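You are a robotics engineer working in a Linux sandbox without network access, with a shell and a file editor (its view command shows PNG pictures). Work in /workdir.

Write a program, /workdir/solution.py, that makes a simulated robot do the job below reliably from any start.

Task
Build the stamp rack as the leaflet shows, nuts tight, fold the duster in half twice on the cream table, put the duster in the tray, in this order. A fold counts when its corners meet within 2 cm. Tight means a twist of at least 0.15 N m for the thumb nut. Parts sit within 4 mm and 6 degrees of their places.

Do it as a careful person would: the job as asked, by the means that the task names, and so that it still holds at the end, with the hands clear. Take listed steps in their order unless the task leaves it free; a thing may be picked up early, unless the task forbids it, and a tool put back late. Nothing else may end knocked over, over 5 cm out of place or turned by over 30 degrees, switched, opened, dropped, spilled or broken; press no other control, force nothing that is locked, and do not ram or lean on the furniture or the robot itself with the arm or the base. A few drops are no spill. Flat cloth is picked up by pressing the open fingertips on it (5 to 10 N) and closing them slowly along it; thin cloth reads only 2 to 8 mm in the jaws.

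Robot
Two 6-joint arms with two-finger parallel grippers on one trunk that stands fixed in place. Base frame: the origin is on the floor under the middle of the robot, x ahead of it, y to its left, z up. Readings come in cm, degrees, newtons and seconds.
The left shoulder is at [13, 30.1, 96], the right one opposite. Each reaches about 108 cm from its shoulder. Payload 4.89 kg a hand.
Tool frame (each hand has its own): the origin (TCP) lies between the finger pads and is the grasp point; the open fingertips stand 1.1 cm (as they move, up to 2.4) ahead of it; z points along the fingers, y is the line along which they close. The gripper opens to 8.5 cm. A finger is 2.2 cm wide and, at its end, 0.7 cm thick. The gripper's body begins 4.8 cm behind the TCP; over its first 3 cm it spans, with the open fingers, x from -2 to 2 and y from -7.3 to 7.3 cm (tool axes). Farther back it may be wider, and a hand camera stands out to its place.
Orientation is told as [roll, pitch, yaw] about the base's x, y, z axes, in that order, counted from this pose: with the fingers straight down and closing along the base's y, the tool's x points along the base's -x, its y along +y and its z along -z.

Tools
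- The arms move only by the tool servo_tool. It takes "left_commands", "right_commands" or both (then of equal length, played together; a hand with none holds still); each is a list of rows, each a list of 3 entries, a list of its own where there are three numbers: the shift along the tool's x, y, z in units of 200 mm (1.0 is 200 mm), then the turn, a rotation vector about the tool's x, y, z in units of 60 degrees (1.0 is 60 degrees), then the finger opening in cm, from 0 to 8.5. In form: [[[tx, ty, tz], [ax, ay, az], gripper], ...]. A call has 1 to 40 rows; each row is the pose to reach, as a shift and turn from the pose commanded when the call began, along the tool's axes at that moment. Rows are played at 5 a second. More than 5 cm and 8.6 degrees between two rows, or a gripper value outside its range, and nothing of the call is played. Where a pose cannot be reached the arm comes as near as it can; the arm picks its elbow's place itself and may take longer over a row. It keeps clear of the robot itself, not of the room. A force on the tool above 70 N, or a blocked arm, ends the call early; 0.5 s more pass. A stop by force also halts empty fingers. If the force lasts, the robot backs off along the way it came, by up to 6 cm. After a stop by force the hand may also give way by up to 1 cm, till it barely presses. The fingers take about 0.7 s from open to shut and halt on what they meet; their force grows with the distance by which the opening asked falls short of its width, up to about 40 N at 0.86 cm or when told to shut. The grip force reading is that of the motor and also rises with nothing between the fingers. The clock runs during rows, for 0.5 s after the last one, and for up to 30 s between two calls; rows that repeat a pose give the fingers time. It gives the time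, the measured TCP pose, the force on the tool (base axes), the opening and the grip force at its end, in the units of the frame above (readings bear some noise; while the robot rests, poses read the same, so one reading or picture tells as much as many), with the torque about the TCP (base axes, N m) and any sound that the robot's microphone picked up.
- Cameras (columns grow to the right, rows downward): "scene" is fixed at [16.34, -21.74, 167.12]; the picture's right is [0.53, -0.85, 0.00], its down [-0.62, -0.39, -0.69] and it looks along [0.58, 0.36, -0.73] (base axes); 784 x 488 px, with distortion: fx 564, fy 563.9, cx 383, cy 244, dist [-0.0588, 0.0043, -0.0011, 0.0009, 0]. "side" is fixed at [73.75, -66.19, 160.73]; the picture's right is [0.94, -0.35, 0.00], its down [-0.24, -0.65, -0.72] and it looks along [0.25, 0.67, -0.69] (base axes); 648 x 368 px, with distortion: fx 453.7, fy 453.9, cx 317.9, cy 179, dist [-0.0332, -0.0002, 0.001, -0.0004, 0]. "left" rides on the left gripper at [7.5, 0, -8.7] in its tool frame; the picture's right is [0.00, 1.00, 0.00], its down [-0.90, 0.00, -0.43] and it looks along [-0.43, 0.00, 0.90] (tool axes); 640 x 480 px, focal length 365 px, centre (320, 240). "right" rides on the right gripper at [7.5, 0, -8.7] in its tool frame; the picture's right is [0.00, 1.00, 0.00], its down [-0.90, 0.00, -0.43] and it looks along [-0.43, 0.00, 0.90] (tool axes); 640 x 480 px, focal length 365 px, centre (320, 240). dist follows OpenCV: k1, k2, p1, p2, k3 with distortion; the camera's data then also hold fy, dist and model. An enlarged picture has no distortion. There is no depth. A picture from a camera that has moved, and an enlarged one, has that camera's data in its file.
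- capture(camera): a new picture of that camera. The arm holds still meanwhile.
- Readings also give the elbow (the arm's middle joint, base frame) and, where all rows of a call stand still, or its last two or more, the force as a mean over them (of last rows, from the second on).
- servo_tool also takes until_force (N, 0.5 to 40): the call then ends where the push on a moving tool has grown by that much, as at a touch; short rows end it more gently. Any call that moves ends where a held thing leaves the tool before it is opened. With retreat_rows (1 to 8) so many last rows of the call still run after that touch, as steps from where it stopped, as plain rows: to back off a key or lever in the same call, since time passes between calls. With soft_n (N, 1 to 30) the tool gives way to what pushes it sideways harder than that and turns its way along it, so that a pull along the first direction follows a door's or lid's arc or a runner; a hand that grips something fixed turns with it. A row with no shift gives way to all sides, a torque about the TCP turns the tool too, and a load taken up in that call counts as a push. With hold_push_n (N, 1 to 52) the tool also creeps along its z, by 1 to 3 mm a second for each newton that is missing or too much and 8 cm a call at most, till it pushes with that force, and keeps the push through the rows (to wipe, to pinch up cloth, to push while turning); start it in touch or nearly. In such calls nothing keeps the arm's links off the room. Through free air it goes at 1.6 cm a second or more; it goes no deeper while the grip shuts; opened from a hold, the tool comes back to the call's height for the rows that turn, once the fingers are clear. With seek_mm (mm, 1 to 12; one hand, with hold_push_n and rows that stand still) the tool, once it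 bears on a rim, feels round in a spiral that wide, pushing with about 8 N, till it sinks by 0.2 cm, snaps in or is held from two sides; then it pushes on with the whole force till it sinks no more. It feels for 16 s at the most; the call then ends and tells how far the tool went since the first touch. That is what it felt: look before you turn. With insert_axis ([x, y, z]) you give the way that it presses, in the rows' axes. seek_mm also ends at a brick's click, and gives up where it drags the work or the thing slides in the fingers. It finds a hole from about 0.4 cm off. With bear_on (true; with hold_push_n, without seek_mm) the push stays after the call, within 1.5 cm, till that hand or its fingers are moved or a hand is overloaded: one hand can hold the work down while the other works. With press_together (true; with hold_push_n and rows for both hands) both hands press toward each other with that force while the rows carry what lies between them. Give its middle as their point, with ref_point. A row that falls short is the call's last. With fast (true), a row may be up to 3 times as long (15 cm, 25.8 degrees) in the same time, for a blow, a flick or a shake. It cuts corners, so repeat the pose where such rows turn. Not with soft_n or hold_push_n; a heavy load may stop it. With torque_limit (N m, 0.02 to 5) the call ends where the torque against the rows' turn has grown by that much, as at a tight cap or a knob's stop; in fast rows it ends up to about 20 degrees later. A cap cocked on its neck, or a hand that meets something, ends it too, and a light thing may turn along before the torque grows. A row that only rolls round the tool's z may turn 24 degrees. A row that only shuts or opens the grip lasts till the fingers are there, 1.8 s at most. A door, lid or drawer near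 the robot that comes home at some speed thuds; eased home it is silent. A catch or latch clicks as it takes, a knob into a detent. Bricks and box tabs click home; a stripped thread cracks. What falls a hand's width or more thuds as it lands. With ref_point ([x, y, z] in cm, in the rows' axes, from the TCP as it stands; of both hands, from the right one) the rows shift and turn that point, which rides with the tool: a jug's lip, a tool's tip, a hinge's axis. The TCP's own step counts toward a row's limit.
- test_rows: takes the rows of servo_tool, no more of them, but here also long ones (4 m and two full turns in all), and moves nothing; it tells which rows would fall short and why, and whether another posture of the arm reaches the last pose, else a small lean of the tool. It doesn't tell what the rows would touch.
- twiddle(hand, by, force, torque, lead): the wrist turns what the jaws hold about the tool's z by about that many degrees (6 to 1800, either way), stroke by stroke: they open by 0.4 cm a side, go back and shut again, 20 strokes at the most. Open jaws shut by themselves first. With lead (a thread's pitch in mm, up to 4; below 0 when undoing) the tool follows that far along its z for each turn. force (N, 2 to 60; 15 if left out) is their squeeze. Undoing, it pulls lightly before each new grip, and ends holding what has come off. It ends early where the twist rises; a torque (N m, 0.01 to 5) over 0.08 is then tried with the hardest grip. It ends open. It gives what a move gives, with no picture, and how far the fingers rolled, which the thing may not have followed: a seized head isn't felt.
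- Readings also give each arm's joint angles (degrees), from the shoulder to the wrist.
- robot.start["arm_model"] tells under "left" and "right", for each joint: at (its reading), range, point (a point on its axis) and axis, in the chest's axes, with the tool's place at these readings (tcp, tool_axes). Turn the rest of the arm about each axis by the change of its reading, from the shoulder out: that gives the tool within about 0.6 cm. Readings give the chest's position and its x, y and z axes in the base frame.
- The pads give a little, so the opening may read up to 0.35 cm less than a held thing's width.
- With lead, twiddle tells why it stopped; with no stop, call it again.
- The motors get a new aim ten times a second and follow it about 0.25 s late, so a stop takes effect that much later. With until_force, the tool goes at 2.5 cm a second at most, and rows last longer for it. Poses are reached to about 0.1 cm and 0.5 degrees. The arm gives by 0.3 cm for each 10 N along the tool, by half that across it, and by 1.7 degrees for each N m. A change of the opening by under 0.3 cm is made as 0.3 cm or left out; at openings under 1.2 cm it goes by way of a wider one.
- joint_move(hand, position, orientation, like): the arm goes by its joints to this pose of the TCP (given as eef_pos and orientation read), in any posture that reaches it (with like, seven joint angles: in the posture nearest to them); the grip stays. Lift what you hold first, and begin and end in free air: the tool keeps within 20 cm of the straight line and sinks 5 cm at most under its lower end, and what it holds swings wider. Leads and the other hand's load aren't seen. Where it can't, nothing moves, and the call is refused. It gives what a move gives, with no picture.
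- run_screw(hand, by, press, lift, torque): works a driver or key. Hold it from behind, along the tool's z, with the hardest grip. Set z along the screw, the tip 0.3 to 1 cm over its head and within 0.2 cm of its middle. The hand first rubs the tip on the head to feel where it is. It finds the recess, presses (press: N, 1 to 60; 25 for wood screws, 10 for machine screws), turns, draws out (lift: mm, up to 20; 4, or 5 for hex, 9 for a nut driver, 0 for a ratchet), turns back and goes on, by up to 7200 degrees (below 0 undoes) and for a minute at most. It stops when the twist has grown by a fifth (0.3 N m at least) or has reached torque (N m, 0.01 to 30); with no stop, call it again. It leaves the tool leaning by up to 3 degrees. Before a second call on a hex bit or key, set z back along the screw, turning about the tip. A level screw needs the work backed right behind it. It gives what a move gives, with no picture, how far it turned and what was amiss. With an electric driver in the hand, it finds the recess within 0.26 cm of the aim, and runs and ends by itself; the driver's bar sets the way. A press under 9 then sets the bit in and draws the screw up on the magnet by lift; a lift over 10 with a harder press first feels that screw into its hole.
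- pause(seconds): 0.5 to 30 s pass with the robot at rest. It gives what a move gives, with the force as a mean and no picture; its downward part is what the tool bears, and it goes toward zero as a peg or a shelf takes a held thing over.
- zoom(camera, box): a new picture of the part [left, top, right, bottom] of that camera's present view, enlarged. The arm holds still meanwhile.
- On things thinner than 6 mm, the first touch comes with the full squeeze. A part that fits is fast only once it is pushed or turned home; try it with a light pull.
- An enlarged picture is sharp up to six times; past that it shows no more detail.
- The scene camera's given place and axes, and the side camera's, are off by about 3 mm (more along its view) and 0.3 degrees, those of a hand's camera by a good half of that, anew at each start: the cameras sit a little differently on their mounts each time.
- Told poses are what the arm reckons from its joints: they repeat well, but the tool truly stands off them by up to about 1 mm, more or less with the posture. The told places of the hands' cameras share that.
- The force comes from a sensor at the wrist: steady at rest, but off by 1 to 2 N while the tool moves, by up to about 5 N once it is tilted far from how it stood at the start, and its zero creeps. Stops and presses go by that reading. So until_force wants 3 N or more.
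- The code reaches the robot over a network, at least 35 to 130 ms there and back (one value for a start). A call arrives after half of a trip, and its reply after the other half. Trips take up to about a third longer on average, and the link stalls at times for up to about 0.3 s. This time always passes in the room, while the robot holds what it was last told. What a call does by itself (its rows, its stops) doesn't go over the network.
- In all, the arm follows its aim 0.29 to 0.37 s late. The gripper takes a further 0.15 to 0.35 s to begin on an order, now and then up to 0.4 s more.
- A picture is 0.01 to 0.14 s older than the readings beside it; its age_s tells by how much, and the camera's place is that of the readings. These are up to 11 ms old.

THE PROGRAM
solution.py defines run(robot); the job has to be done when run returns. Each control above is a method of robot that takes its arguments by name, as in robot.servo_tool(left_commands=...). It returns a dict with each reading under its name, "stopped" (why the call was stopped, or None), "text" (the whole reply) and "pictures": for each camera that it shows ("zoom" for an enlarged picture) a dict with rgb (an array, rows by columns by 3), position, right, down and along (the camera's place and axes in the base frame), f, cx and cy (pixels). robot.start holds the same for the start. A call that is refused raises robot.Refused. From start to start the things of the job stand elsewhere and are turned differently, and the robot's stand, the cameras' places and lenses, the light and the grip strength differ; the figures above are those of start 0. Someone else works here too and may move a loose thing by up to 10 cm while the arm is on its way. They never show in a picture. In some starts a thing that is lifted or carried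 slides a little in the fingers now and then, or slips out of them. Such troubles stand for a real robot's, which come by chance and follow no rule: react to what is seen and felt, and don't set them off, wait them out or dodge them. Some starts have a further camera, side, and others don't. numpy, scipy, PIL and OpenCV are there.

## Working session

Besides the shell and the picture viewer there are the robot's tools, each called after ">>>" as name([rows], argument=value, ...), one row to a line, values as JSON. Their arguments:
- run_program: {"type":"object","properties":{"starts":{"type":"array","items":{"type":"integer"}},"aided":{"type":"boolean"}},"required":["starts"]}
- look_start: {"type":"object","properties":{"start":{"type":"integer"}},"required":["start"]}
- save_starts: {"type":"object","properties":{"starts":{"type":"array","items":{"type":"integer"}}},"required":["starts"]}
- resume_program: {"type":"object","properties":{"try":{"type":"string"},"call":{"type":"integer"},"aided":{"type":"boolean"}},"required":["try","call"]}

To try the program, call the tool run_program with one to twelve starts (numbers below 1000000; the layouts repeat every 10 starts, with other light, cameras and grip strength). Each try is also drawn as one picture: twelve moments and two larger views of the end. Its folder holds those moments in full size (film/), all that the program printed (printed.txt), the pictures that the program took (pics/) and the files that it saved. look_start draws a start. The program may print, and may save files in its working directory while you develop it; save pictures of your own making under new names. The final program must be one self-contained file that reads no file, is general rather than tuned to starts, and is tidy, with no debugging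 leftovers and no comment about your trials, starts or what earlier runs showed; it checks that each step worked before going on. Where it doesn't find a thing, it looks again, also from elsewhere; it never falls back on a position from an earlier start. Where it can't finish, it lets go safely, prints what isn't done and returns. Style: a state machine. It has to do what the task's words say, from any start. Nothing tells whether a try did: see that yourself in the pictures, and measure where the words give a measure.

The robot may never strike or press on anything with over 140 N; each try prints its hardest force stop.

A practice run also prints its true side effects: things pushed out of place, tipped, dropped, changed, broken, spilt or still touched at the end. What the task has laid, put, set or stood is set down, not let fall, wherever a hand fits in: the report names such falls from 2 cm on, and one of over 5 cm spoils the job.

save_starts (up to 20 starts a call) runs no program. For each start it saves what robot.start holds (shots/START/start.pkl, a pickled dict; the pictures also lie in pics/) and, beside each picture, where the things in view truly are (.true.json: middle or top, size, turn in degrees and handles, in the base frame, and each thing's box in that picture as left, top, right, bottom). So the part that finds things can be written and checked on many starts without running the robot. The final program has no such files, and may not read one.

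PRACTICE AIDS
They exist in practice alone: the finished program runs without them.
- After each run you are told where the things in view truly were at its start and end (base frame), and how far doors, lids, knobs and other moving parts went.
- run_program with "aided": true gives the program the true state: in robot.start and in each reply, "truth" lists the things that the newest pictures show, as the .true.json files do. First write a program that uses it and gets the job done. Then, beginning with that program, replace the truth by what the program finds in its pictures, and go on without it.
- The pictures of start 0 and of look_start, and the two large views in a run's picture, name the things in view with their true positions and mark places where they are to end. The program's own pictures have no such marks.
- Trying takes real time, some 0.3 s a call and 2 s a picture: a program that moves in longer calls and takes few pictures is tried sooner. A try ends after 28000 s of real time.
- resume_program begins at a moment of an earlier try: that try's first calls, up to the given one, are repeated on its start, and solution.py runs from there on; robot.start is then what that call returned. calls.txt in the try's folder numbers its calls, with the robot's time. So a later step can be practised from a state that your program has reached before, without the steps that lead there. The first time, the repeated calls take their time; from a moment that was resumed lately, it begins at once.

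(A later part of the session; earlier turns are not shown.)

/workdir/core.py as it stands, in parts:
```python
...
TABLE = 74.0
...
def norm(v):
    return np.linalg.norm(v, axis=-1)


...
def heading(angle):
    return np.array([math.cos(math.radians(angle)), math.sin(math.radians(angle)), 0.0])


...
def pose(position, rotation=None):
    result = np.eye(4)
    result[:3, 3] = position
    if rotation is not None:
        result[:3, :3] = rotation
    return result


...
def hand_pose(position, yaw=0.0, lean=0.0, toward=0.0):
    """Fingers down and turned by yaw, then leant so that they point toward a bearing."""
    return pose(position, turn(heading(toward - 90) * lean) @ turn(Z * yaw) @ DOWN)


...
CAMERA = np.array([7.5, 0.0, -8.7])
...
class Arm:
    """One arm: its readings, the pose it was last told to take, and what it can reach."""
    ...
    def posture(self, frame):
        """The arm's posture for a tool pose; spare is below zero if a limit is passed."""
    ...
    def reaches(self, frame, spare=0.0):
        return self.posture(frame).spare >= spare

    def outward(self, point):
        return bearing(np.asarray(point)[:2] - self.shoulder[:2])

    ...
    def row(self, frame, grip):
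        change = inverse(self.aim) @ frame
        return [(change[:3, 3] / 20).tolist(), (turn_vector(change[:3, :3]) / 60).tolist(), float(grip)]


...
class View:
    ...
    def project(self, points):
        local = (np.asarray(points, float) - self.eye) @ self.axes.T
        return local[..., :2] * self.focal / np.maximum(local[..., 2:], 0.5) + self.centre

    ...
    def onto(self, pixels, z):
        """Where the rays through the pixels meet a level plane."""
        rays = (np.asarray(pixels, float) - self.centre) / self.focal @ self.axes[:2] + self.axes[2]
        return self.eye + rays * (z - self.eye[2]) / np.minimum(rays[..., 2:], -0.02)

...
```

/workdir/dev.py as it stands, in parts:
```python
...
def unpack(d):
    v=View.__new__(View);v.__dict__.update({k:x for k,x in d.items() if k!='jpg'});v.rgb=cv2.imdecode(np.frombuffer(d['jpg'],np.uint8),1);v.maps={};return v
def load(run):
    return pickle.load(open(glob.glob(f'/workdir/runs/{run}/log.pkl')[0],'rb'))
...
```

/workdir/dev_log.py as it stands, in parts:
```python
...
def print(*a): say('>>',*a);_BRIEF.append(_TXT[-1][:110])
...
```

View /workdir/tmp/a.png

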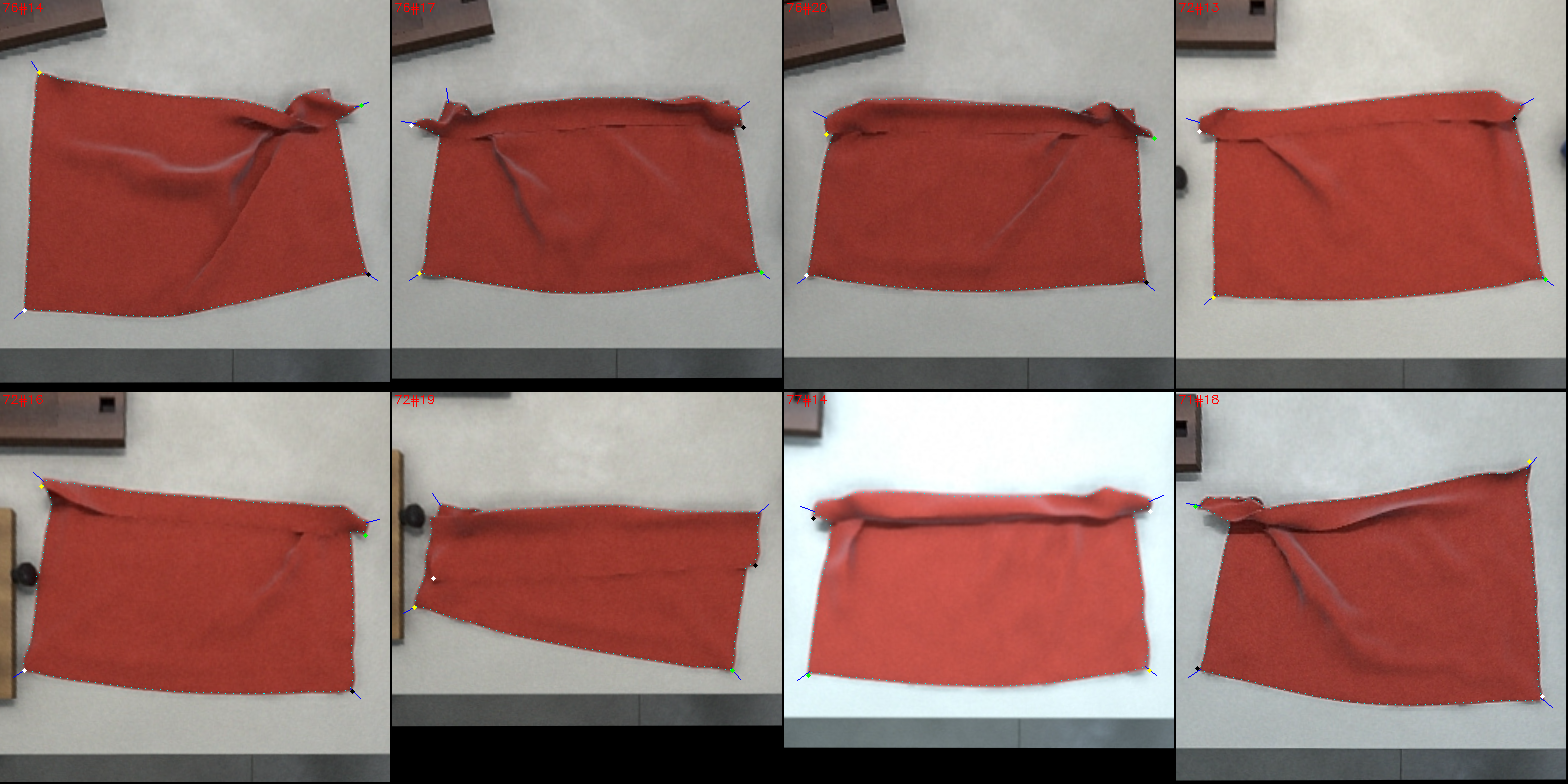

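```bash
cd /workdir && export PYTHONPATH=$PYTHONPATH:/workdir && awk -F'[][ ]' '$2>=108 && $2<=146' runs/028_start72/log.txt | cut -c1-200; echo; awk -F'[][ ]' '$2>=109 && $2<=123' runs/028_start77/log.txt | cut -c1-200; grep -h '!!' runs/028_start*/log.txt | cut -c1-160 | sed 's/^\[[^]]*\]//' | sort | uniq -c | sort -rn | head; rm -f tmp/a.png; python3 cs.py -5 028_72:17,18,20,21,22,23,25,33,34,35
```

```text
[108 299s] #16 area 697 35.4x21.4 ([[81.7, 5.8, 75.0], [85.8, 39.3, 77.5], [67.5, 42.1, 74.5], [65.3, 7.0, 74.1]], 0.82)
[108 299s] >> view 697 35.4x21.4 [16.5 18.8 33.8 35.2 38.4 39. ]
[110 303s] #17 area 254 21.6x13.3 ([[81.7, 5.8, 75.0], [85.8, 39.3, 77.5], [67.5, 42.1, 74.5], [65.3, 7.0, 74.1]], 0.82)
[110 303s] mark [0.74 0.24 0.  ]
[111 303s] #18 area 328 24.6x21.4 ([[81.7, 5.8, 75.0], [85.8, 39.3, 77.5], [67.5, 42.1, 74.5], [65.3, 7.0, 74.1]], 0.82)
[111 303s] mark [0.3 0.4 0. ]
[112 305s] carry 
[114 314s] pinched left 0.23 [-1.  -0.6  6.5] [75.49 39.18 76.6 ] 0 right 0.23 [-1.3 -1.4  9.3] [71.63  8.71 76.59] 0
[115 316s] carry left 0.23 [-0.1 -0.3 -0.6] right 0.23 [-0.4 -0.5 -0.5] 
[116 318s] carry left 0.23 [ 0.5 -0.1 -0.4] right 0.23 [ 0.2  0.  -0.9] 
[117 321s] taut 32.41 2.75 31.95
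[118 322s] carry left 0.23 [ 0.2 -0.3  0. ] right 0.23 [ 0.8  0.  -0.6] 
[119 325s] last 17
[120 328s] carry left 0.23 [-0.2 -0.2 -0.1] right 0.23 [ 0.9  0.1 -0.8] 
[121 332s] carry left 0.23 [ 0.2 -1.2  0.7] right 0.23 [ 0.3 -0.2  0.7] 
[123 337s] carry 
[125 341s] #19 area 511 35.8x17.6 ([[61.0, 7.7, 74.9], [67.8, 42.0, 74.1], [70.8, 39.5, 75.4], [72.4, 5.0, 74.1]], 0.61)
[125 341s] >> fold1 511 35.8x17.6 [ 4.1 11.7 33.3 34.6 35.  37.3]
[127 345s] #20 area 279 28.1x15.9 ([[61.0, 7.7, 74.9], [67.8, 42.0, 74.1], [70.8, 39.5, 75.4], [72.4, 5.0, 74.1]], 0.61)
[127 345s] mark [-0.03  0.2   0.  ]
[128 347s] carry 
[130 353s] pinched left 0.4 [1. 2. 8.] [72.88 36.31 76.68] 13
[131 355s] carry left 0.36 [ 0.7 -0.5 -1. ] 
[131 355s] >> end 2 2.20 0.36
[132 355s] #21 - ([[60.9, 7.6, 74.9], [69.9, 40.1, 76.2], [70.2, 35.2, 78.1], [72.5, 4.9, 74.1]], 0.57)
[133 361s] carry left 0.36 [0.2 2.  1.5] 
[134 361s] #22 - ([[60.9, 7.6, 74.9], [64.5, 9.2, 78.9], [67.4, 8.6, 77.5], [72.6, 4.8, 74.1]], 0.35)
[136 364s] carry 
[138 368s] #23 area 293 18.4x17.9 ([[61.0, 7.6, 74.9], [63.8, 6.9, 75.1], [66.9, 7.6, 74.3], [72.7, 4.9, 74.1]], 0.35)
[138 368s] >> fold2 293 18.4x17.9 [ 2.9  3.3  5.9  6.4  9.2 12. ]
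[140 372s] #24 area 300 19.3x18.5 ([[61.0, 7.6, 74.9], [63.8, 6.9, 75.1], [66.9, 7.6, 74.3], [72.7, 4.9, 74.1]], 0.35)
[140 372s] mark [-0.32 -0.18  0.  ]
[141 373s] carry 
[143 380s] pinched right 0.43 [ 0.1 -1.7  6.4] [70.68 10.48 76.7 ] 9
[144 381s] carry right 0.29 [ 0.5 -0.1 -0.1] 
[144 381s] >> end 4 2.20 0.29
[145 381s] #25 - ([[62.2, 9.4, 74.9], [63.9, 9.9, 78.1], [67.4, 11.1, 76.5], [72.9, 7.2, 74.1]], 0.34)
[146 382s] carry right 0.32 [0.2 0.  1.1] 

[109 298s] #14 area 625 34.9x20.2 ([[63.0, 43.1, 74.1], [63.5, 8.2, 74.1], [79.5, 8.3, 74.9], [78.6, 42.1, 75.7]], 0.74)
[109 298s] >> view 625 34.9x20.2 [15.7 16.  33.8 34.9 37.1 38.5]
[111 301s] #15 area 190 22.3x15.9 ([[63.0, 43.1, 74.1], [63.5, 8.2, 74.1], [79.5, 8.3, 74.9], [78.6, 42.1, 75.7]], 0.74)
[111 301s] mark [-0.28  0.08  0.  ]
[112 301s] #16 area 198 19.9x19.8 ([[63.0, 43.1, 74.1], [63.5, 8.2, 74.1], [79.5, 8.3, 74.9], [78.6, 42.1, 75.7]], 0.74)
[112 301s] mark [-0.33 -0.45  0.  ]
[113 303s] carry 
[115 316s] pinched left 0.26 [ 1.5 -3.5  9. ] [65.17 40.45 76.58] 0 right 0.16 [0.  5.5 8.2] [65.68 10.8  76.55] 1
[116 317s] carry left 0.26 [ 0.1  0.4 -0.7] right 0.16 [ 0.   1.4 -0.2] 
[117 320s] carry left 0.26 [0.4 1.3 0.2] right 0.13 [ 0.1  0.8 -0.4] 
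[118 322s] !! stopped in row 9 (right hand): the held thing left the tool; the commanded pose is now the measured one
[118 322s] taut 30.18 0.00 30.18
[119 323s] carry left 0.26 [0.8 0.8 0. ] right 0.0 [ 0.6  0.6 -1. ] 
[119 323s] >> the duster slipped out of the fingers
[121 328s] carry 
[123 332s] #17 area 174 17.1x12.9 ([[75.5, 46.6, 74.5], [73.6, 32.4, 74.1], [71.4, 38.6, 74.1], [78.9, 41.1, 74.3]], 0.22)
[123 332s] >> view 174 17.1x12.9 [ 6.5  6.6  7.9  9.  10.2 14.3]
      1  !! stopped in row 9 (right hand): the held thing left the tool; the commanded pose is now the measured one
      1  !! stopped in row 3 (left hand): the held thing left the tool; the commanded pose is now the measured one
      1  !! right hand out of reach, approached as far as the arm can: row 1 (row 1: joint 3 at its end (1 is at the shoulder); short by 0.6 cm and 0.0 degree
```

View /workdir/tmp/a.png

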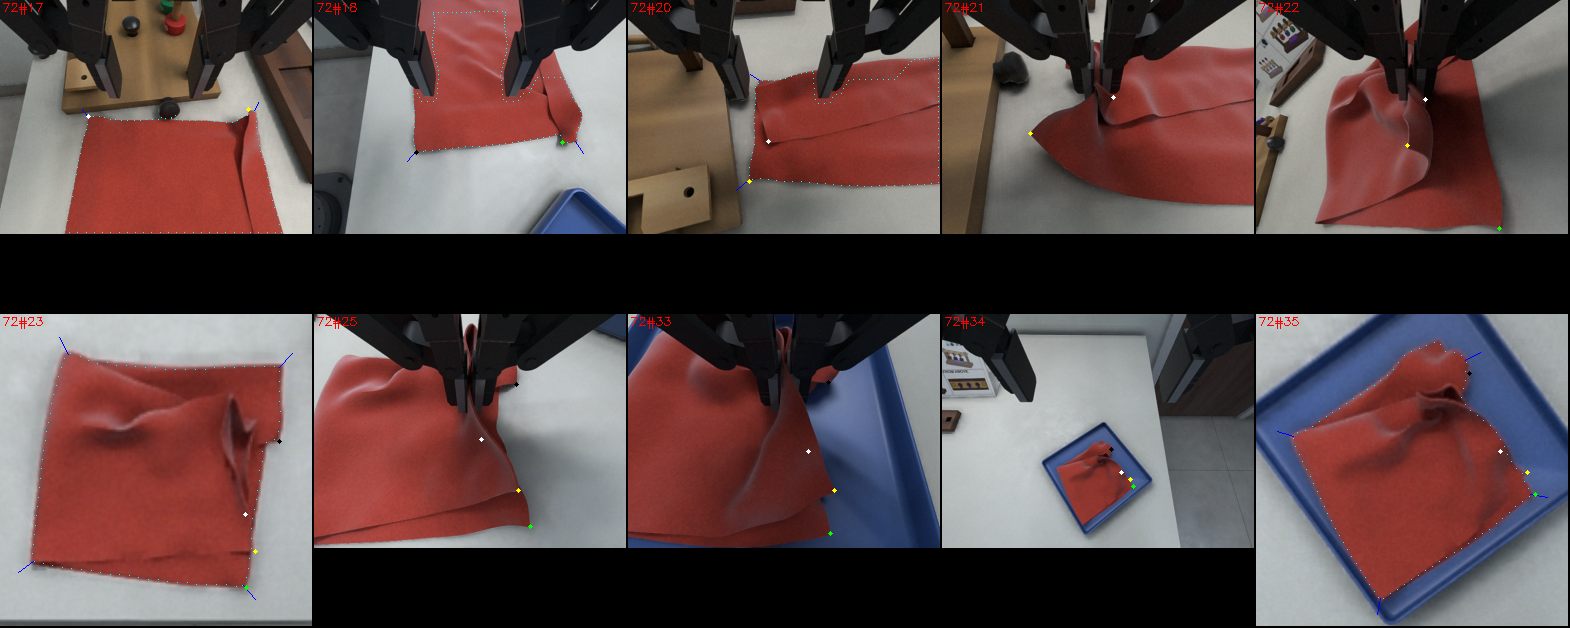

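```bash
cd /workdir && export PYTHONPATH=$PYTHONPATH:/workdir && cat dev_e3.py | head -40 | cut -c1-260; cat > tmp/m.py <<'E'
from dev import *
import glob
for d in sorted(glob.glob('runs/02[678]_start*')):
    L=load(d[5:])
    e=next(e for e in L if e['label']=='cloth' and e['outline'] is not None)
    c=np.array(e['truth']['own_corners']);v=unpack(e['views'][0]);c2=v.onto(v.project(c),74.2)
    T=sorted(e['tips'],key=lambda t:abs(t[2]-90)*.5-t[3])[:4]
    print(d[-2:],' | '.join(f"{t[2]:.0f},{t[3]:.0f} c{norm(c2-t[0]).argmin()} {norm(c2-t[0]).min():.1f}" for t in T))
E
python3 tmp/m.py
```

```text
def tipdist(t):
    return min(norm((t.point-np.array(c))[:2])+.5*(c[2]-74) for c in TD()['own_corners'])
def zoomtips(F,arm,o):
    for t in o.tips:
        if t.angle<135:
            v=F.rig.look_at(arm,[t.point+2*t.inward],5.5);SPY.log.append(dict(label='tipzoom',views=[_pack(v)],tip=tuple(t),truth=TD()))
def main(robot):
    SPY.limit=330;SPY.wall=1000
    F=setup(robot);L,R=F.arms
    o=F.overview(beyond=8);zoomtips(F,L,o)
    tip=min((t for t in o.tips if F.pinch_pose(L,ridge_pinch(t))),key=lambda t:max(tipdist(t),.8)-t.point[0]/100)
    print('tip',tip.point,round(tipdist(tip),1))
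    P={L:ridge_pinch(tip)};F.travel({L:shifted(F.pinch_poses(P)[L],7*Z)},5.);F.pinch(P)
    for inward in (-90,0,90,180):
        tip=F.trail(inward);t=TD();print(inward,L.opening,np.sort(norm((np.array(t['own_corners'])-L.position)[:,:2])).round(0),t['lies_open'])
        F.travel({R:F.aside(R)})
50 97,73 c3 0.2 | 97,58 c1 0.5 | 104,38 c2 6.4 | 83,33 c2 7.6
51 93,87 c1 8.3 | 82,84 c0 0.9 | 99,78 c3 0.3 | 102,78 c1 0.2
52 95,77 c3 0.3 | 111,67 c1 0.3 | 93,48 c2 5.9 | 116,39 c0 1.6
53 94,78 c3 0.4 | 100,81 c1 0.0 | 88,68 c0 0.5 | 117,70 c2 8.0
54 92,65 c3 0.6 | 86,56 c2 5.4 | 105,61 c1 0.2 | 101,58 c2 8.4
55 51,124 c3 6.2 | 73,86 c0 0.9 | 100,69 c1 0.2 | 88,42 c3 3.7
56 109,71 c3 0.3 | 109,64 c0 1.2 | 96,50 c1 0.2 | 112,40 c2 5.6
57 96,74 c3 0.4 | 94,60 c1 0.2 | 107,60 c0 3.1 | 109,43 c0 2.1
58 113,83 c3 0.4 | 100,61 c1 0.2 | 112,40 c2 6.6 | 126,32 c0 3.5
59 102,73 c1 0.2 | 102,70 c1 7.2 | 117,72 c3 0.7 | 127,63 c0 6.6
60 97,72 c3 0.4 | 95,60 c1 0.3 | 104,38 c2 6.6 | 81,31 c2 7.7
61 86,82 c1 8.5 | 97,77 c3 0.2 | 81,77 c0 0.8 | 102,72 c1 0.3
62 95,68 c3 0.3 | 112,61 c1 0.3 | 93,43 c2 6.0 | 114,47 c0 1.4
63 49,103 c0 9.1 | 99,71 c3 0.3 | 83,70 c0 0.5 | 88,66 c1 0.2
64 90,73 c3 0.3 | 103,71 c1 0.2 | 98,61 c2 8.4 | 92,41 c0 1.4
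65 52,124 c3 6.1 | 71,82 c0 0.8 | 99,65 c1 0.4 | 82,40 c3 4.0
66 109,73 c3 0.4 | 108,64 c0 1.2 | 99,48 c1 0.2 | 115,40 c0 7.5
67 95,76 c3 0.4 | 110,66 c0 3.2 | 91,52 c1 0.3 | 111,45 c0 2.0
68 102,66 c1 0.2 | 115,70 c3 0.4 | 110,40 c2 6.6 | 133,30 c1 5.1
69 98,82 c1 7.0 | 101,75 c1 0.2 | 111,79 c3 0.4 | 125,57 c0 6.9
70 95,72 c3 0.5 | 94,60 c2 7.9 | 95,58 c1 0.2 | 106,38 c2 6.6
71 90,88 c1 8.3 | 81,87 c0 1.1 | 99,79 c3 0.5 | 102,75 c1 0.2
72 94,81 c3 0.5 | 107,67 c1 0.1 | 91,44 c2 6.0 | 116,41 c0 1.6
73 95,78 c3 0.4 | 91,71 c0 0.4 | 101,74 c1 0.2 | 116,77 c2 8.0
74 93,74 c3 0.5 | 100,59 c2 8.3 | 105,59 c1 0.4 | 83,45 c2 5.3
75 52,125 c3 5.9 | 71,92 c0 0.9 | 98,78 c1 0.2 | 83,42 c3 3.6
76 111,76 c3 0.3 | 109,61 c0 1.0 | 97,49 c1 0.3 | 116,39 c0 7.9
77 99,72 c0 3.1 | 99,63 c3 0.6 | 95,60 c1 0.4 | 109,46 c0 2.0
78 112,81 c3 0.2 | 102,67 c1 0.4 | 111,49 c2 6.7 | 126,24 c0 3.6
79 105,77 c1 7.2 | 102,70 c1 0.2 | 114,73 c3 0.5 | 126,56 c0 6.8
```

```bash
cd /workdir && export PYTHONPATH=$PYTHONPATH:/workdir && cat > tmp/m.py <<'E'
from dev import *
for s,i in((77,23),(70,18),(73,19),(71,12),(72,7),(76,11)):
    e=load(f'028_start{s}')[i]
    print(s,' | '.join(f"{t[0][:2].round(1)} {t[2]:.0f},{t[3]:.0f}" for t in e['tips']))
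E
python3 tmp/m.py; sed -n 1,110p src/50_plan.py; sed -n 1,95p src/30_vision.py
```

```text
77 [66.1 18.9] 125,30 | [83.   5.5] 49,104 | [80.2 44.8] 96,75 | [64.8 32. ] 120,34
70 [66.2 21.7] 142,42 | [66.8 18.1] 133,28 | [81.   5.6] 59,63 | [80.7 45.5] 56,127 | [63.6 33.8] 83,87
73 [81.9 -4.1] 49,108 | [79.9 35.5] 60,120 | [65.1 23. ] 123,30 | [64.3 10.4] 125,42
71 [65.8 16.1] 95,67 | [83.6  0.6] 100,62 | [86.9  5.5] 149,20 | [84.9 38.9] 63,127 | [69.6 26.6] 95,69
72 [62.  14.8] 95,73 | [79.8  3. ] 67,82 | [78.3 40.9] 63,105 | [61.6 29.8] 92,72
76 [85.2  2.4] 67,91 | [83.4 39.8] 110,80 | [66.8 29.6] 95,73 | [65.3 15.1] 93,80
# ---------------------------------------------------------------- grips and paths

# frame: the tool's pose in the part's frame as the fingers close; held: the same once they have squared the part.
Grasp = namedtuple("Grasp", "frame held width yaw slant cant cost levelling")
Plan = namedtuple("Plan", "part grasp opening target cost")

ACROSS, QUARTERS, ALL_ROUND = (90, -90), (0, 90, -90, 180), range(0, 360, 15)
# Where a part may be gripped: the point between the pads, the width there, how far the
# fingertips pass that point, and the hand's yaws. The first of each list is preferred.
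GRIPS = {
    "base": [((0, y, 1.9), 7.0, 0.9, ACROSS) for y in (0, -4, 4, -7, 7)],
    "pad": [((0, 0, 1.3), 4.6, 0.35, ACROSS), ((0, 0, 1.3), 7.2, 0.3, (0, 180)),
            ((0, -1.8, 1.3), 4.6, 0.35, ACROSS), ((0, 1.8, 1.3), 4.6, 0.35, ACROSS)],
    "post": [((0, 0, 8.0), 1.6, 2.0, QUARTERS), ((0, 0, 5.5), 1.6, 0.15, QUARTERS),
             ((0, 0, 8.0), 1.6, 0.15, QUARTERS), ((0, 0, 2.5), 1.6, 0.15, QUARTERS)],
    "bar": [((-0.2, y, 0.3), 4.0, depth, ACROSS) for depth in (0.8, 0.15) for y in (2.5, -2.5)],
    "nut": [((0, 0, 0.8), 2.45, depth, ALL_ROUND) for depth in (0.48, 0.25)],
    "stamp": [((0, 0, 4.93), 2.2, 0.68, ALL_ROUND), ((0, 0, 1.1), 3.2, 0.55, ALL_ROUND)],
    "knob": [((0, 0, 1.45), 2.6, depth, ALL_ROUND) for depth in (0.85, 0.35)],
}
# A round part that lies on its side may also be gripped end to end, over this length.
LENGTHS = {"nut": 1.4, "stamp": PEG_TOP, "knob": 2.2}
# The gap on each side between pad and part, and the room round the hand: from easy to tight.
LEEWAYS = ((1.1, 0.7), (0.7, 0.35), (0.4, 0.12))


@lru_cache(maxsize=None)
def grasps_of(kind):
    """All the tool poses, in the part's frame, that grip a kind of part."""
    grips = [(anchor, width, depth, [(yaw, turn(Z * yaw)) for yaw in yaws])
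             for anchor, width, depth, yaws in GRIPS[kind]]
    if kind in LENGTHS:
        grips.append((Z * LENGTHS[kind] / 2, LENGTHS[kind], 0.55,
                      [(yaw, turn(Z * yaw) @ turn(X * side)) for yaw in ACROSS for side in ACROSS]))
    grasps = []
    for rank, (anchor, width, depth, turns) in enumerate(grips):
        for (yaw, rotation), slant in itertools.product(turns, [*range(-180, 180, 10), -65, -55, -5, 5, 55, 65]):
            sides = (0.0,) if abs(slant) <= 20 else (0.0, -0.5, 0.5)
            cants = (0, -4, 4, -7, 7, -10, 10) if kind in ("base", "pad", "bar") else (0,)
            for side, cant in itertools.product(sides, cants):
                frame, held = (pose(anchor, rotation @ turn(Y * slant) @ turn(X * angle) @ DOWN)
                               @ pose((side, 0, depth - fingertip(width))) for angle in (cant, 0))
                cost = 4 * rank + 8 * abs(side) + 2 * abs(cant)
                grasps.append(Grasp(frame, held, width, yaw, slant, cant, cost, rotation.T))
    return grasps


class Space:
    """The obstacles on the table as points, for testing poses of the hand and its load."""

    def __init__(self, bench, *without):
        self.parts = bench.known(*without)
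        heaps = bench.heaps
        for part in filter(lambda part: part and part.round and part.pose is not None, without):
            heaps = heaps[norm(heaps - part.middle) > part.shape.radius + 3.5]
        clouds = [part.cloud for part in self.parts + bench.fixtures] + [heaps + Z * up for up in (-1.0, 0.5, 2.0)]
        self.points = np.concatenate(clouds)
        self.points = self.points[self.points[:, 2] > TABLE + 0.15]
        self.points = self.points[np.argsort(self.points[:, 2])]
        self.far = bench.limits[1][0]

    def hits(self, frame, boxes):
        """Whether any obstacle lies in one of the boxes, which are given in the frame."""
        low, high = boxes[:, 0], boxes[:, 1]
        lowest = frame[2, 3] + np.minimum(low * frame[2, :3], high * frame[2, :3]).sum(1).min()
        points = apply(inverse(frame), self.points[np.searchsorted(self.points[:, 2], lowest):])
        points = points[((points > low.min(0)) & (points < high.max(0))).all(1)][:, None]
        return ((points > low) & (points < high)).all(2).any()

    def admits_hand(self, arm, frame, opening, room, under=0.1):
        """Whether the hand fits at a pose, with some room round it and under its fingertips."""
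        boxes = hand_boxes(round(opening, 1)).copy()
        margins = np.tile([room, room, under], (len(boxes), 1))
        margins[4:] += 0.3
        margins[-1] += 0.5
        lows = frame[2, 3] + np.minimum(boxes[:, 0] * frame[2, :3], boxes[:, 1] * frame[2, :3]).sum(1)
        fars = frame[0, 3] + np.maximum(boxes[:, 0] * frame[0, :3], boxes[:, 1] * frame[0, :3]).sum(1)
        if (lows < TABLE + margins[:, 2]).any() or (fars > self.far + 0.25 * (lows - TABLE)).any():
            return False
        if self.hits(frame, boxes + np.stack([-margins, margins], 1)):
            return False
        if frame[2, 2] > -0.8:
            joints = arm.posture(frame).joints
            return joints[:, 2].min() > TABLE + 7 and all(
                segment_distance(self.points[::5], a, b).min() > 6.5 for a, b in zip(joints, joints[1:]))
        return True

    def admits_part(self, part, frame, room):
        """Whether a part's bounding box, grown by some room, is free at a pose."""
        hull = part.shape.hull
        return not self.hits(frame, np.array([[hull.min(0) - room, hull.max(0) + room]]))

    def covers(self, part):
        """Whether another loose part lies on the part or over it."""
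        back = inverse(part.pose)
        return any(part.shape.hides(apply(back, other.cloud), apply(back, part.middle - 999 * Z), -0.2).sum() > 3
                   for other in self.parts if other.kind not in ("board", "base") and not other.fitted
                   and norm(other.middle - part.middle) < other.shape.radius + part.shape.radius)


class Planner:
    """Chooses grips, places to put things down, and paths."""

    def __init__(self, bench, arm):
        self.bench, self.arm = bench, arm

    def strain(self, frame):
        """How awkward a pose of the hand is; None if the arm cannot take it."""
        posture = self.arm.posture(frame)
        if posture.spare < 0 or posture.joints[:, 1].max() > self.bench.limits[1][1] + 8:
# ---------------------------------------------------------------- pictures

# Hue, saturation and brightness relative to the table's white, each as
# (zero below, full from, full to, zero above).
ANY = (-999, -998, 998, 999)
COLOURS = {
    "table": (ANY, (-2, -1, 0.10, 0.16), (0.55, 0.68, 8, 9)),
    "walnut": ((-28, -10, 24, 30), (0.06, 0.12, 0.62, 0.8), (0.04, 0.1, 0.7, 0.85)),
    "oak": ((19, 24, 35, 39), (0.17, 0.25, 0.6, 0.72), (0.18, 0.3, 0.95, 1.15)),
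    "beech": ((19, 24, 36, 40), (0.15, 0.23, 0.58, 0.7), (0.25, 0.42, 8, 9)),
    "brass": ((34, 39, 60, 68), (0.3, 0.48, 8, 9), (0.12, 0.22, 8, 9)),
    "bronze": ((14, 22, 60, 68), (0.68, 0.8, 8, 9), (0.04, 0.08, 8, 9)),
    "sheen": ((38, 44, 75, 95), (0.06, 0.12, 8, 9), (1.08, 1.2, 8, 9)),
    "glare": (ANY, ANY, (1.25, 1.35, 8, 9)),
    "black": (ANY, (-2, -1, 0.26, 0.42), (-2, -1, 0.36, 0.52)),
    "purple": ((244, 254, 280, 295), (0.1, 0.25, 8, 9), (0.15, 0.3, 8, 9)),
    "blue": ((205, 215, 238, 248), (0.28, 0.42, 8, 9), (0.15, 0.26, 8, 9)),
    "green": ((120, 135, 165, 180), (0.25, 0.38, 8, 9), (0.1, 0.18, 8, 9)),
    "red": ((-25, -14, 7, 12), (0.3, 0.42, 8, 9), (0.18, 0.3, 8, 9)),
}
SHINY = ("brass", "purple")


def table_white(rgb, guess=None):
    """The table's colour in a picture; the guess where too little of it shows."""
    pixels = rgb[::4, ::4].reshape(-1, 3).astype(float) + 1
    relative = pixels if guess is None else pixels / guess
    plain = 1 - relative.min(1) / relative.max(1) < (0.3 if guess is None else 0.09)
    pixels = pixels[plain & (pixels.mean(1) > 105) & (pixels.min(1) < 250)]
    if len(pixels) < 1500:
        return np.full(3, 180.0) if guess is None else guess
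    return np.median(pixels[pixels.sum(1) >= np.percentile(pixels.sum(1), 60)], axis=0)


def pick_pixels(image, pixels):
    """The image's values at sub-pixel places of any array shape; zero outside."""
    flat = np.clip(pixels, -9, 9999).astype(np.float32).reshape(-1, 2)
    padded = np.pad(flat, ((0, -len(flat) % 512 + 512), (0, 0))).reshape(-1, 512, 2)
    values = cv2.remap(image, padded, None, cv2.INTER_LINEAR).reshape(-1, *image.shape[2:])
    return values[:len(flat)].reshape(pixels.shape[:-1] + image.shape[2:])


class View:
    """A picture of a hand's camera, with the geometry to measure in it."""

    def __init__(self, picture, tool, opening, camera_shift, white):
        self.rgb = np.ascontiguousarray(picture["rgb"])
        self.tool, self.opening = tool, opening
        self.eye = apply(tool, CAMERA + camera_shift)
        self.axes = np.array([picture["right"], picture["down"], picture["along"]], float)
        self.focal = float(picture["f"])
        self.centre = np.array([picture["cx"], picture["cy"]]) - 0.5
        self.white = table_white(self.rgb, white)
        self.maps = {}

    @cached_property
    def image(self):
        return cv2.GaussianBlur((self.rgb / self.white).astype(np.float32), (0, 0), 0.8)

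    @cached_property
    def clear(self):
        """One where the picture shows the room, zero where the hand is in the way."""
        mask = np.ones(self.rgb.shape[:2], np.uint8)
        for k, (low, high) in enumerate(hand_boxes(round(self.opening, 2))[:11]):
            margin = 0.06 if k < 4 else 0.1
            corners = self.project(apply(self.tool, box_corners(low - margin, high + margin)))
            cv2.fillConvexPoly(mask, cv2.convexHull(corners.round().astype(np.int32)), 0)
        return cv2.erode(mask, np.ones((5, 5), np.uint8), borderValue=0)

    def project(self, points):
        local = (np.asarray(points, float) - self.eye) @ self.axes.T
        return local[..., :2] * self.focal / np.maximum(local[..., 2:], 0.5) + self.centre

    def scale(self, points):
        """Pixels to the cm at the points."""
        return self.focal / np.maximum((points - self.eye) @ self.axes[2], 0.5)

    def onto(self, pixels, z):
        """Where the rays through the pixels meet a level plane."""
        rays = (np.asarray(pixels, float) - self.centre) / self.focal @ self.axes[:2] + self.axes[2]
        return self.eye + rays * (z - self.eye[2]) / np.minimum(rays[..., 2:], -0.02)

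    def shows(self, points):
        return pick_pixels(self.clear, self.project(points)) > 0

    def likeness(self, colour):
        """For each pixel, from 0 to 1, how well it has the named colour."""
        if colour not in self.maps:
            hsv = cv2.cvtColor(self.image, cv2.COLOR_RGB2HSV)
            hsv[..., 0] = (hsv[..., 0] + 50) % 360 - 50
            result = np.ones(hsv.shape[:2], np.float32)
            for channel, (a, b, c, d) in zip(cv2.split(hsv), COLOURS[colour]):
                result *= np.clip(np.minimum((channel - a) / (b - a), (d - channel) / (d - c)), 0, 1)
            if colour == "brass":
                result = np.maximum.reduce([result, *map(self.likeness, ("bronze", "sheen", "glare"))])
```

```bash
cd /workdir && export PYTHONPATH=$PYTHONPATH:/workdir && cat tmp/fake.py tmp/fake_main.py | cut -c1-220; cat > tmp/m.py <<'E'
from dev import *
import pickle,glob
st=pickle.load(open(sorted(glob.glob('shots/*/start.pkl'))[0],'rb'))
for side in('left','right'):
  A=Arm(side,st)
  for front,ty in((59.5,19),(64.5,19),(64.5,24),(59.5,34)):
    ax=np.array([front+13,ty-6,TABLE+16]);row=[]
    for db in range(-45,46,15):
        b=A.outward(ax)+db
        fr=[hand_pose(ax-24*heading(b+s),b+s,65,b+s)@pose(-CAMERA) for s in(-15,15)]
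        fr+=[hand_pose(ax+(dx,dy,0)-d*heading(b),b,80,b) for d in(0,10) for dx in(-5,5) for dy in(-5,5)]
        P=[A.posture(f) for f in fr];row.append(f"{db}:{min(p.spare for p in P[:2]):.0f}/{min(p.spare for p in P[2:]):.0f}")
    top=ax+Z*41
    ls=[l for l in range(0,91,5) if A.reaches(hand_pose(top,90,l,A.outward(top))@pose(-Z*2.4),5)]
    print(side,front,ty,round(A.outward(ax)),' '.join(row),'lean',ls[:1],min(p.joints[:,2].min() for p in P).round(1))
E
python3 tmp/m.py
```

```text
# kinematic fake robot: checks rows and flow with canned pictures
import sys;sys.path.insert(0,'/workdir')
import solution as S, numpy as np, pickle
from dev import *
class Rb:
    class Refused(Exception): pass
    start=ST0
    def __init__(s): s.p={'left':LEFT.pose,'right':RIGHT.pose};s.g={'left':8.5,'right':8.5}
    def servo_tool(s,**k):
        r=dict(ST0,stopped=None,text='')
        for side in s.p:
            p0=last=s.p[side]
            for t,a,g in k.get(side+'_commands',[]):
                p=p0@pose(np.array(t)*20,turn(np.array(a)*60));assert norm(p[:3,3]-last[:3,3])<=(15 if k.get('fast') else 5) and norm(turn_vector(last[:3,:3].T@p[:3,:3]))<8.6 and 0<=g<=8.5
                if not (LEFT if side=='left' else RIGHT).reaches(p,-.3): print('unreach',side,p[:3,3])
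                last=p;s.g[side]=g
            s.p[side]=last;r[side+'_eef_pos']=last[:3,3];r[side+'_orientation']=Rotation.from_matrix(last[:3,:3]@DOWN).as_euler('xyz',degrees=True);r[side+'_opening']=max(s.g[side],.3)
        return r

F=S.resumed(Rb(),(74.29,59.7),(90.52,47.73),0,(81.85,-10.04),-65.7);rig=F.rig;S.SPY=S.Spy(rig.robot);S.TD=lambda:None;S.ClothHandler.snap=lambda *a:0
def use(r,n):
    v=unpack(load(r+'_start50')[n]['views'][0]);v.__class__=S.View;rig.look=lambda *a:v;return F.outline(v)
exec(open('tmp/fake_main.py').read())
S.print=lambda *a:0
F.variant=(1.3,2.2)
o=use('013',1);t=F.easiest_tip(o);F.trail(t);F.drop_trail();F.trail(t)
o=use('026',8);F.lay_by_diagonal(o.tip_toward(-Y));F.let_go()
o=use('019',0);F.spread(o)
o=use('019',10);F.fold_lengthwise(o)
o=use('022',4);F.fold_across(o)
o=use('024',3);F.put_in_tray(o)
print([t for t in S._TXT if 'last' in t])
left 59.5 19 -24 -45:-1/-10 -30:-2/-6 -15:1/2 0:7/6 15:7/8 30:4/7 45:-1/-1 lean [25] 82.5
left 64.5 19 -22 -45:-2/-10 -30:-2/-5 -15:2/4 0:8/10 15:11/12 30:5/8 45:-1/-1 lean [30] 82.5
left 64.5 24 -19 -45:-2/-10 -30:-2/-5 -15:2/3 0:8/9 15:10/11 30:4/7 45:-1/-1 lean [30] 82.5
left 59.5 34 -12 -45:-1/-10 -30:-2/-9 -15:-0/-1 0:3/2 15:2/3 30:4/7 45:-1/-2 lean [20] 82.5
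right 59.5 19 40 -45:-0/0 -30:5/8 -15:11/13 0:10/13 15:3/7 30:-1/-1 45:-2/-8 lean [45] 83.1
right 64.5 19 38 -45:0/1 -30:5/6 -15:11/9 0:10/10 15:4/7 30:-1/-1 45:-2/-8 lean [55] 83.0
right 64.5 24 40 -45:0/-1 -30:5/3 -15:11/6 0:10/7 15:4/6 30:-1/0 45:-2/-7 lean [60] 83.0
right 59.5 34 46 -45:0/-4 -30:5/-0 -15:11/2 0:11/3 15:5/3 30:-0/0 45:-2/-7 lean [70] 83.0
```

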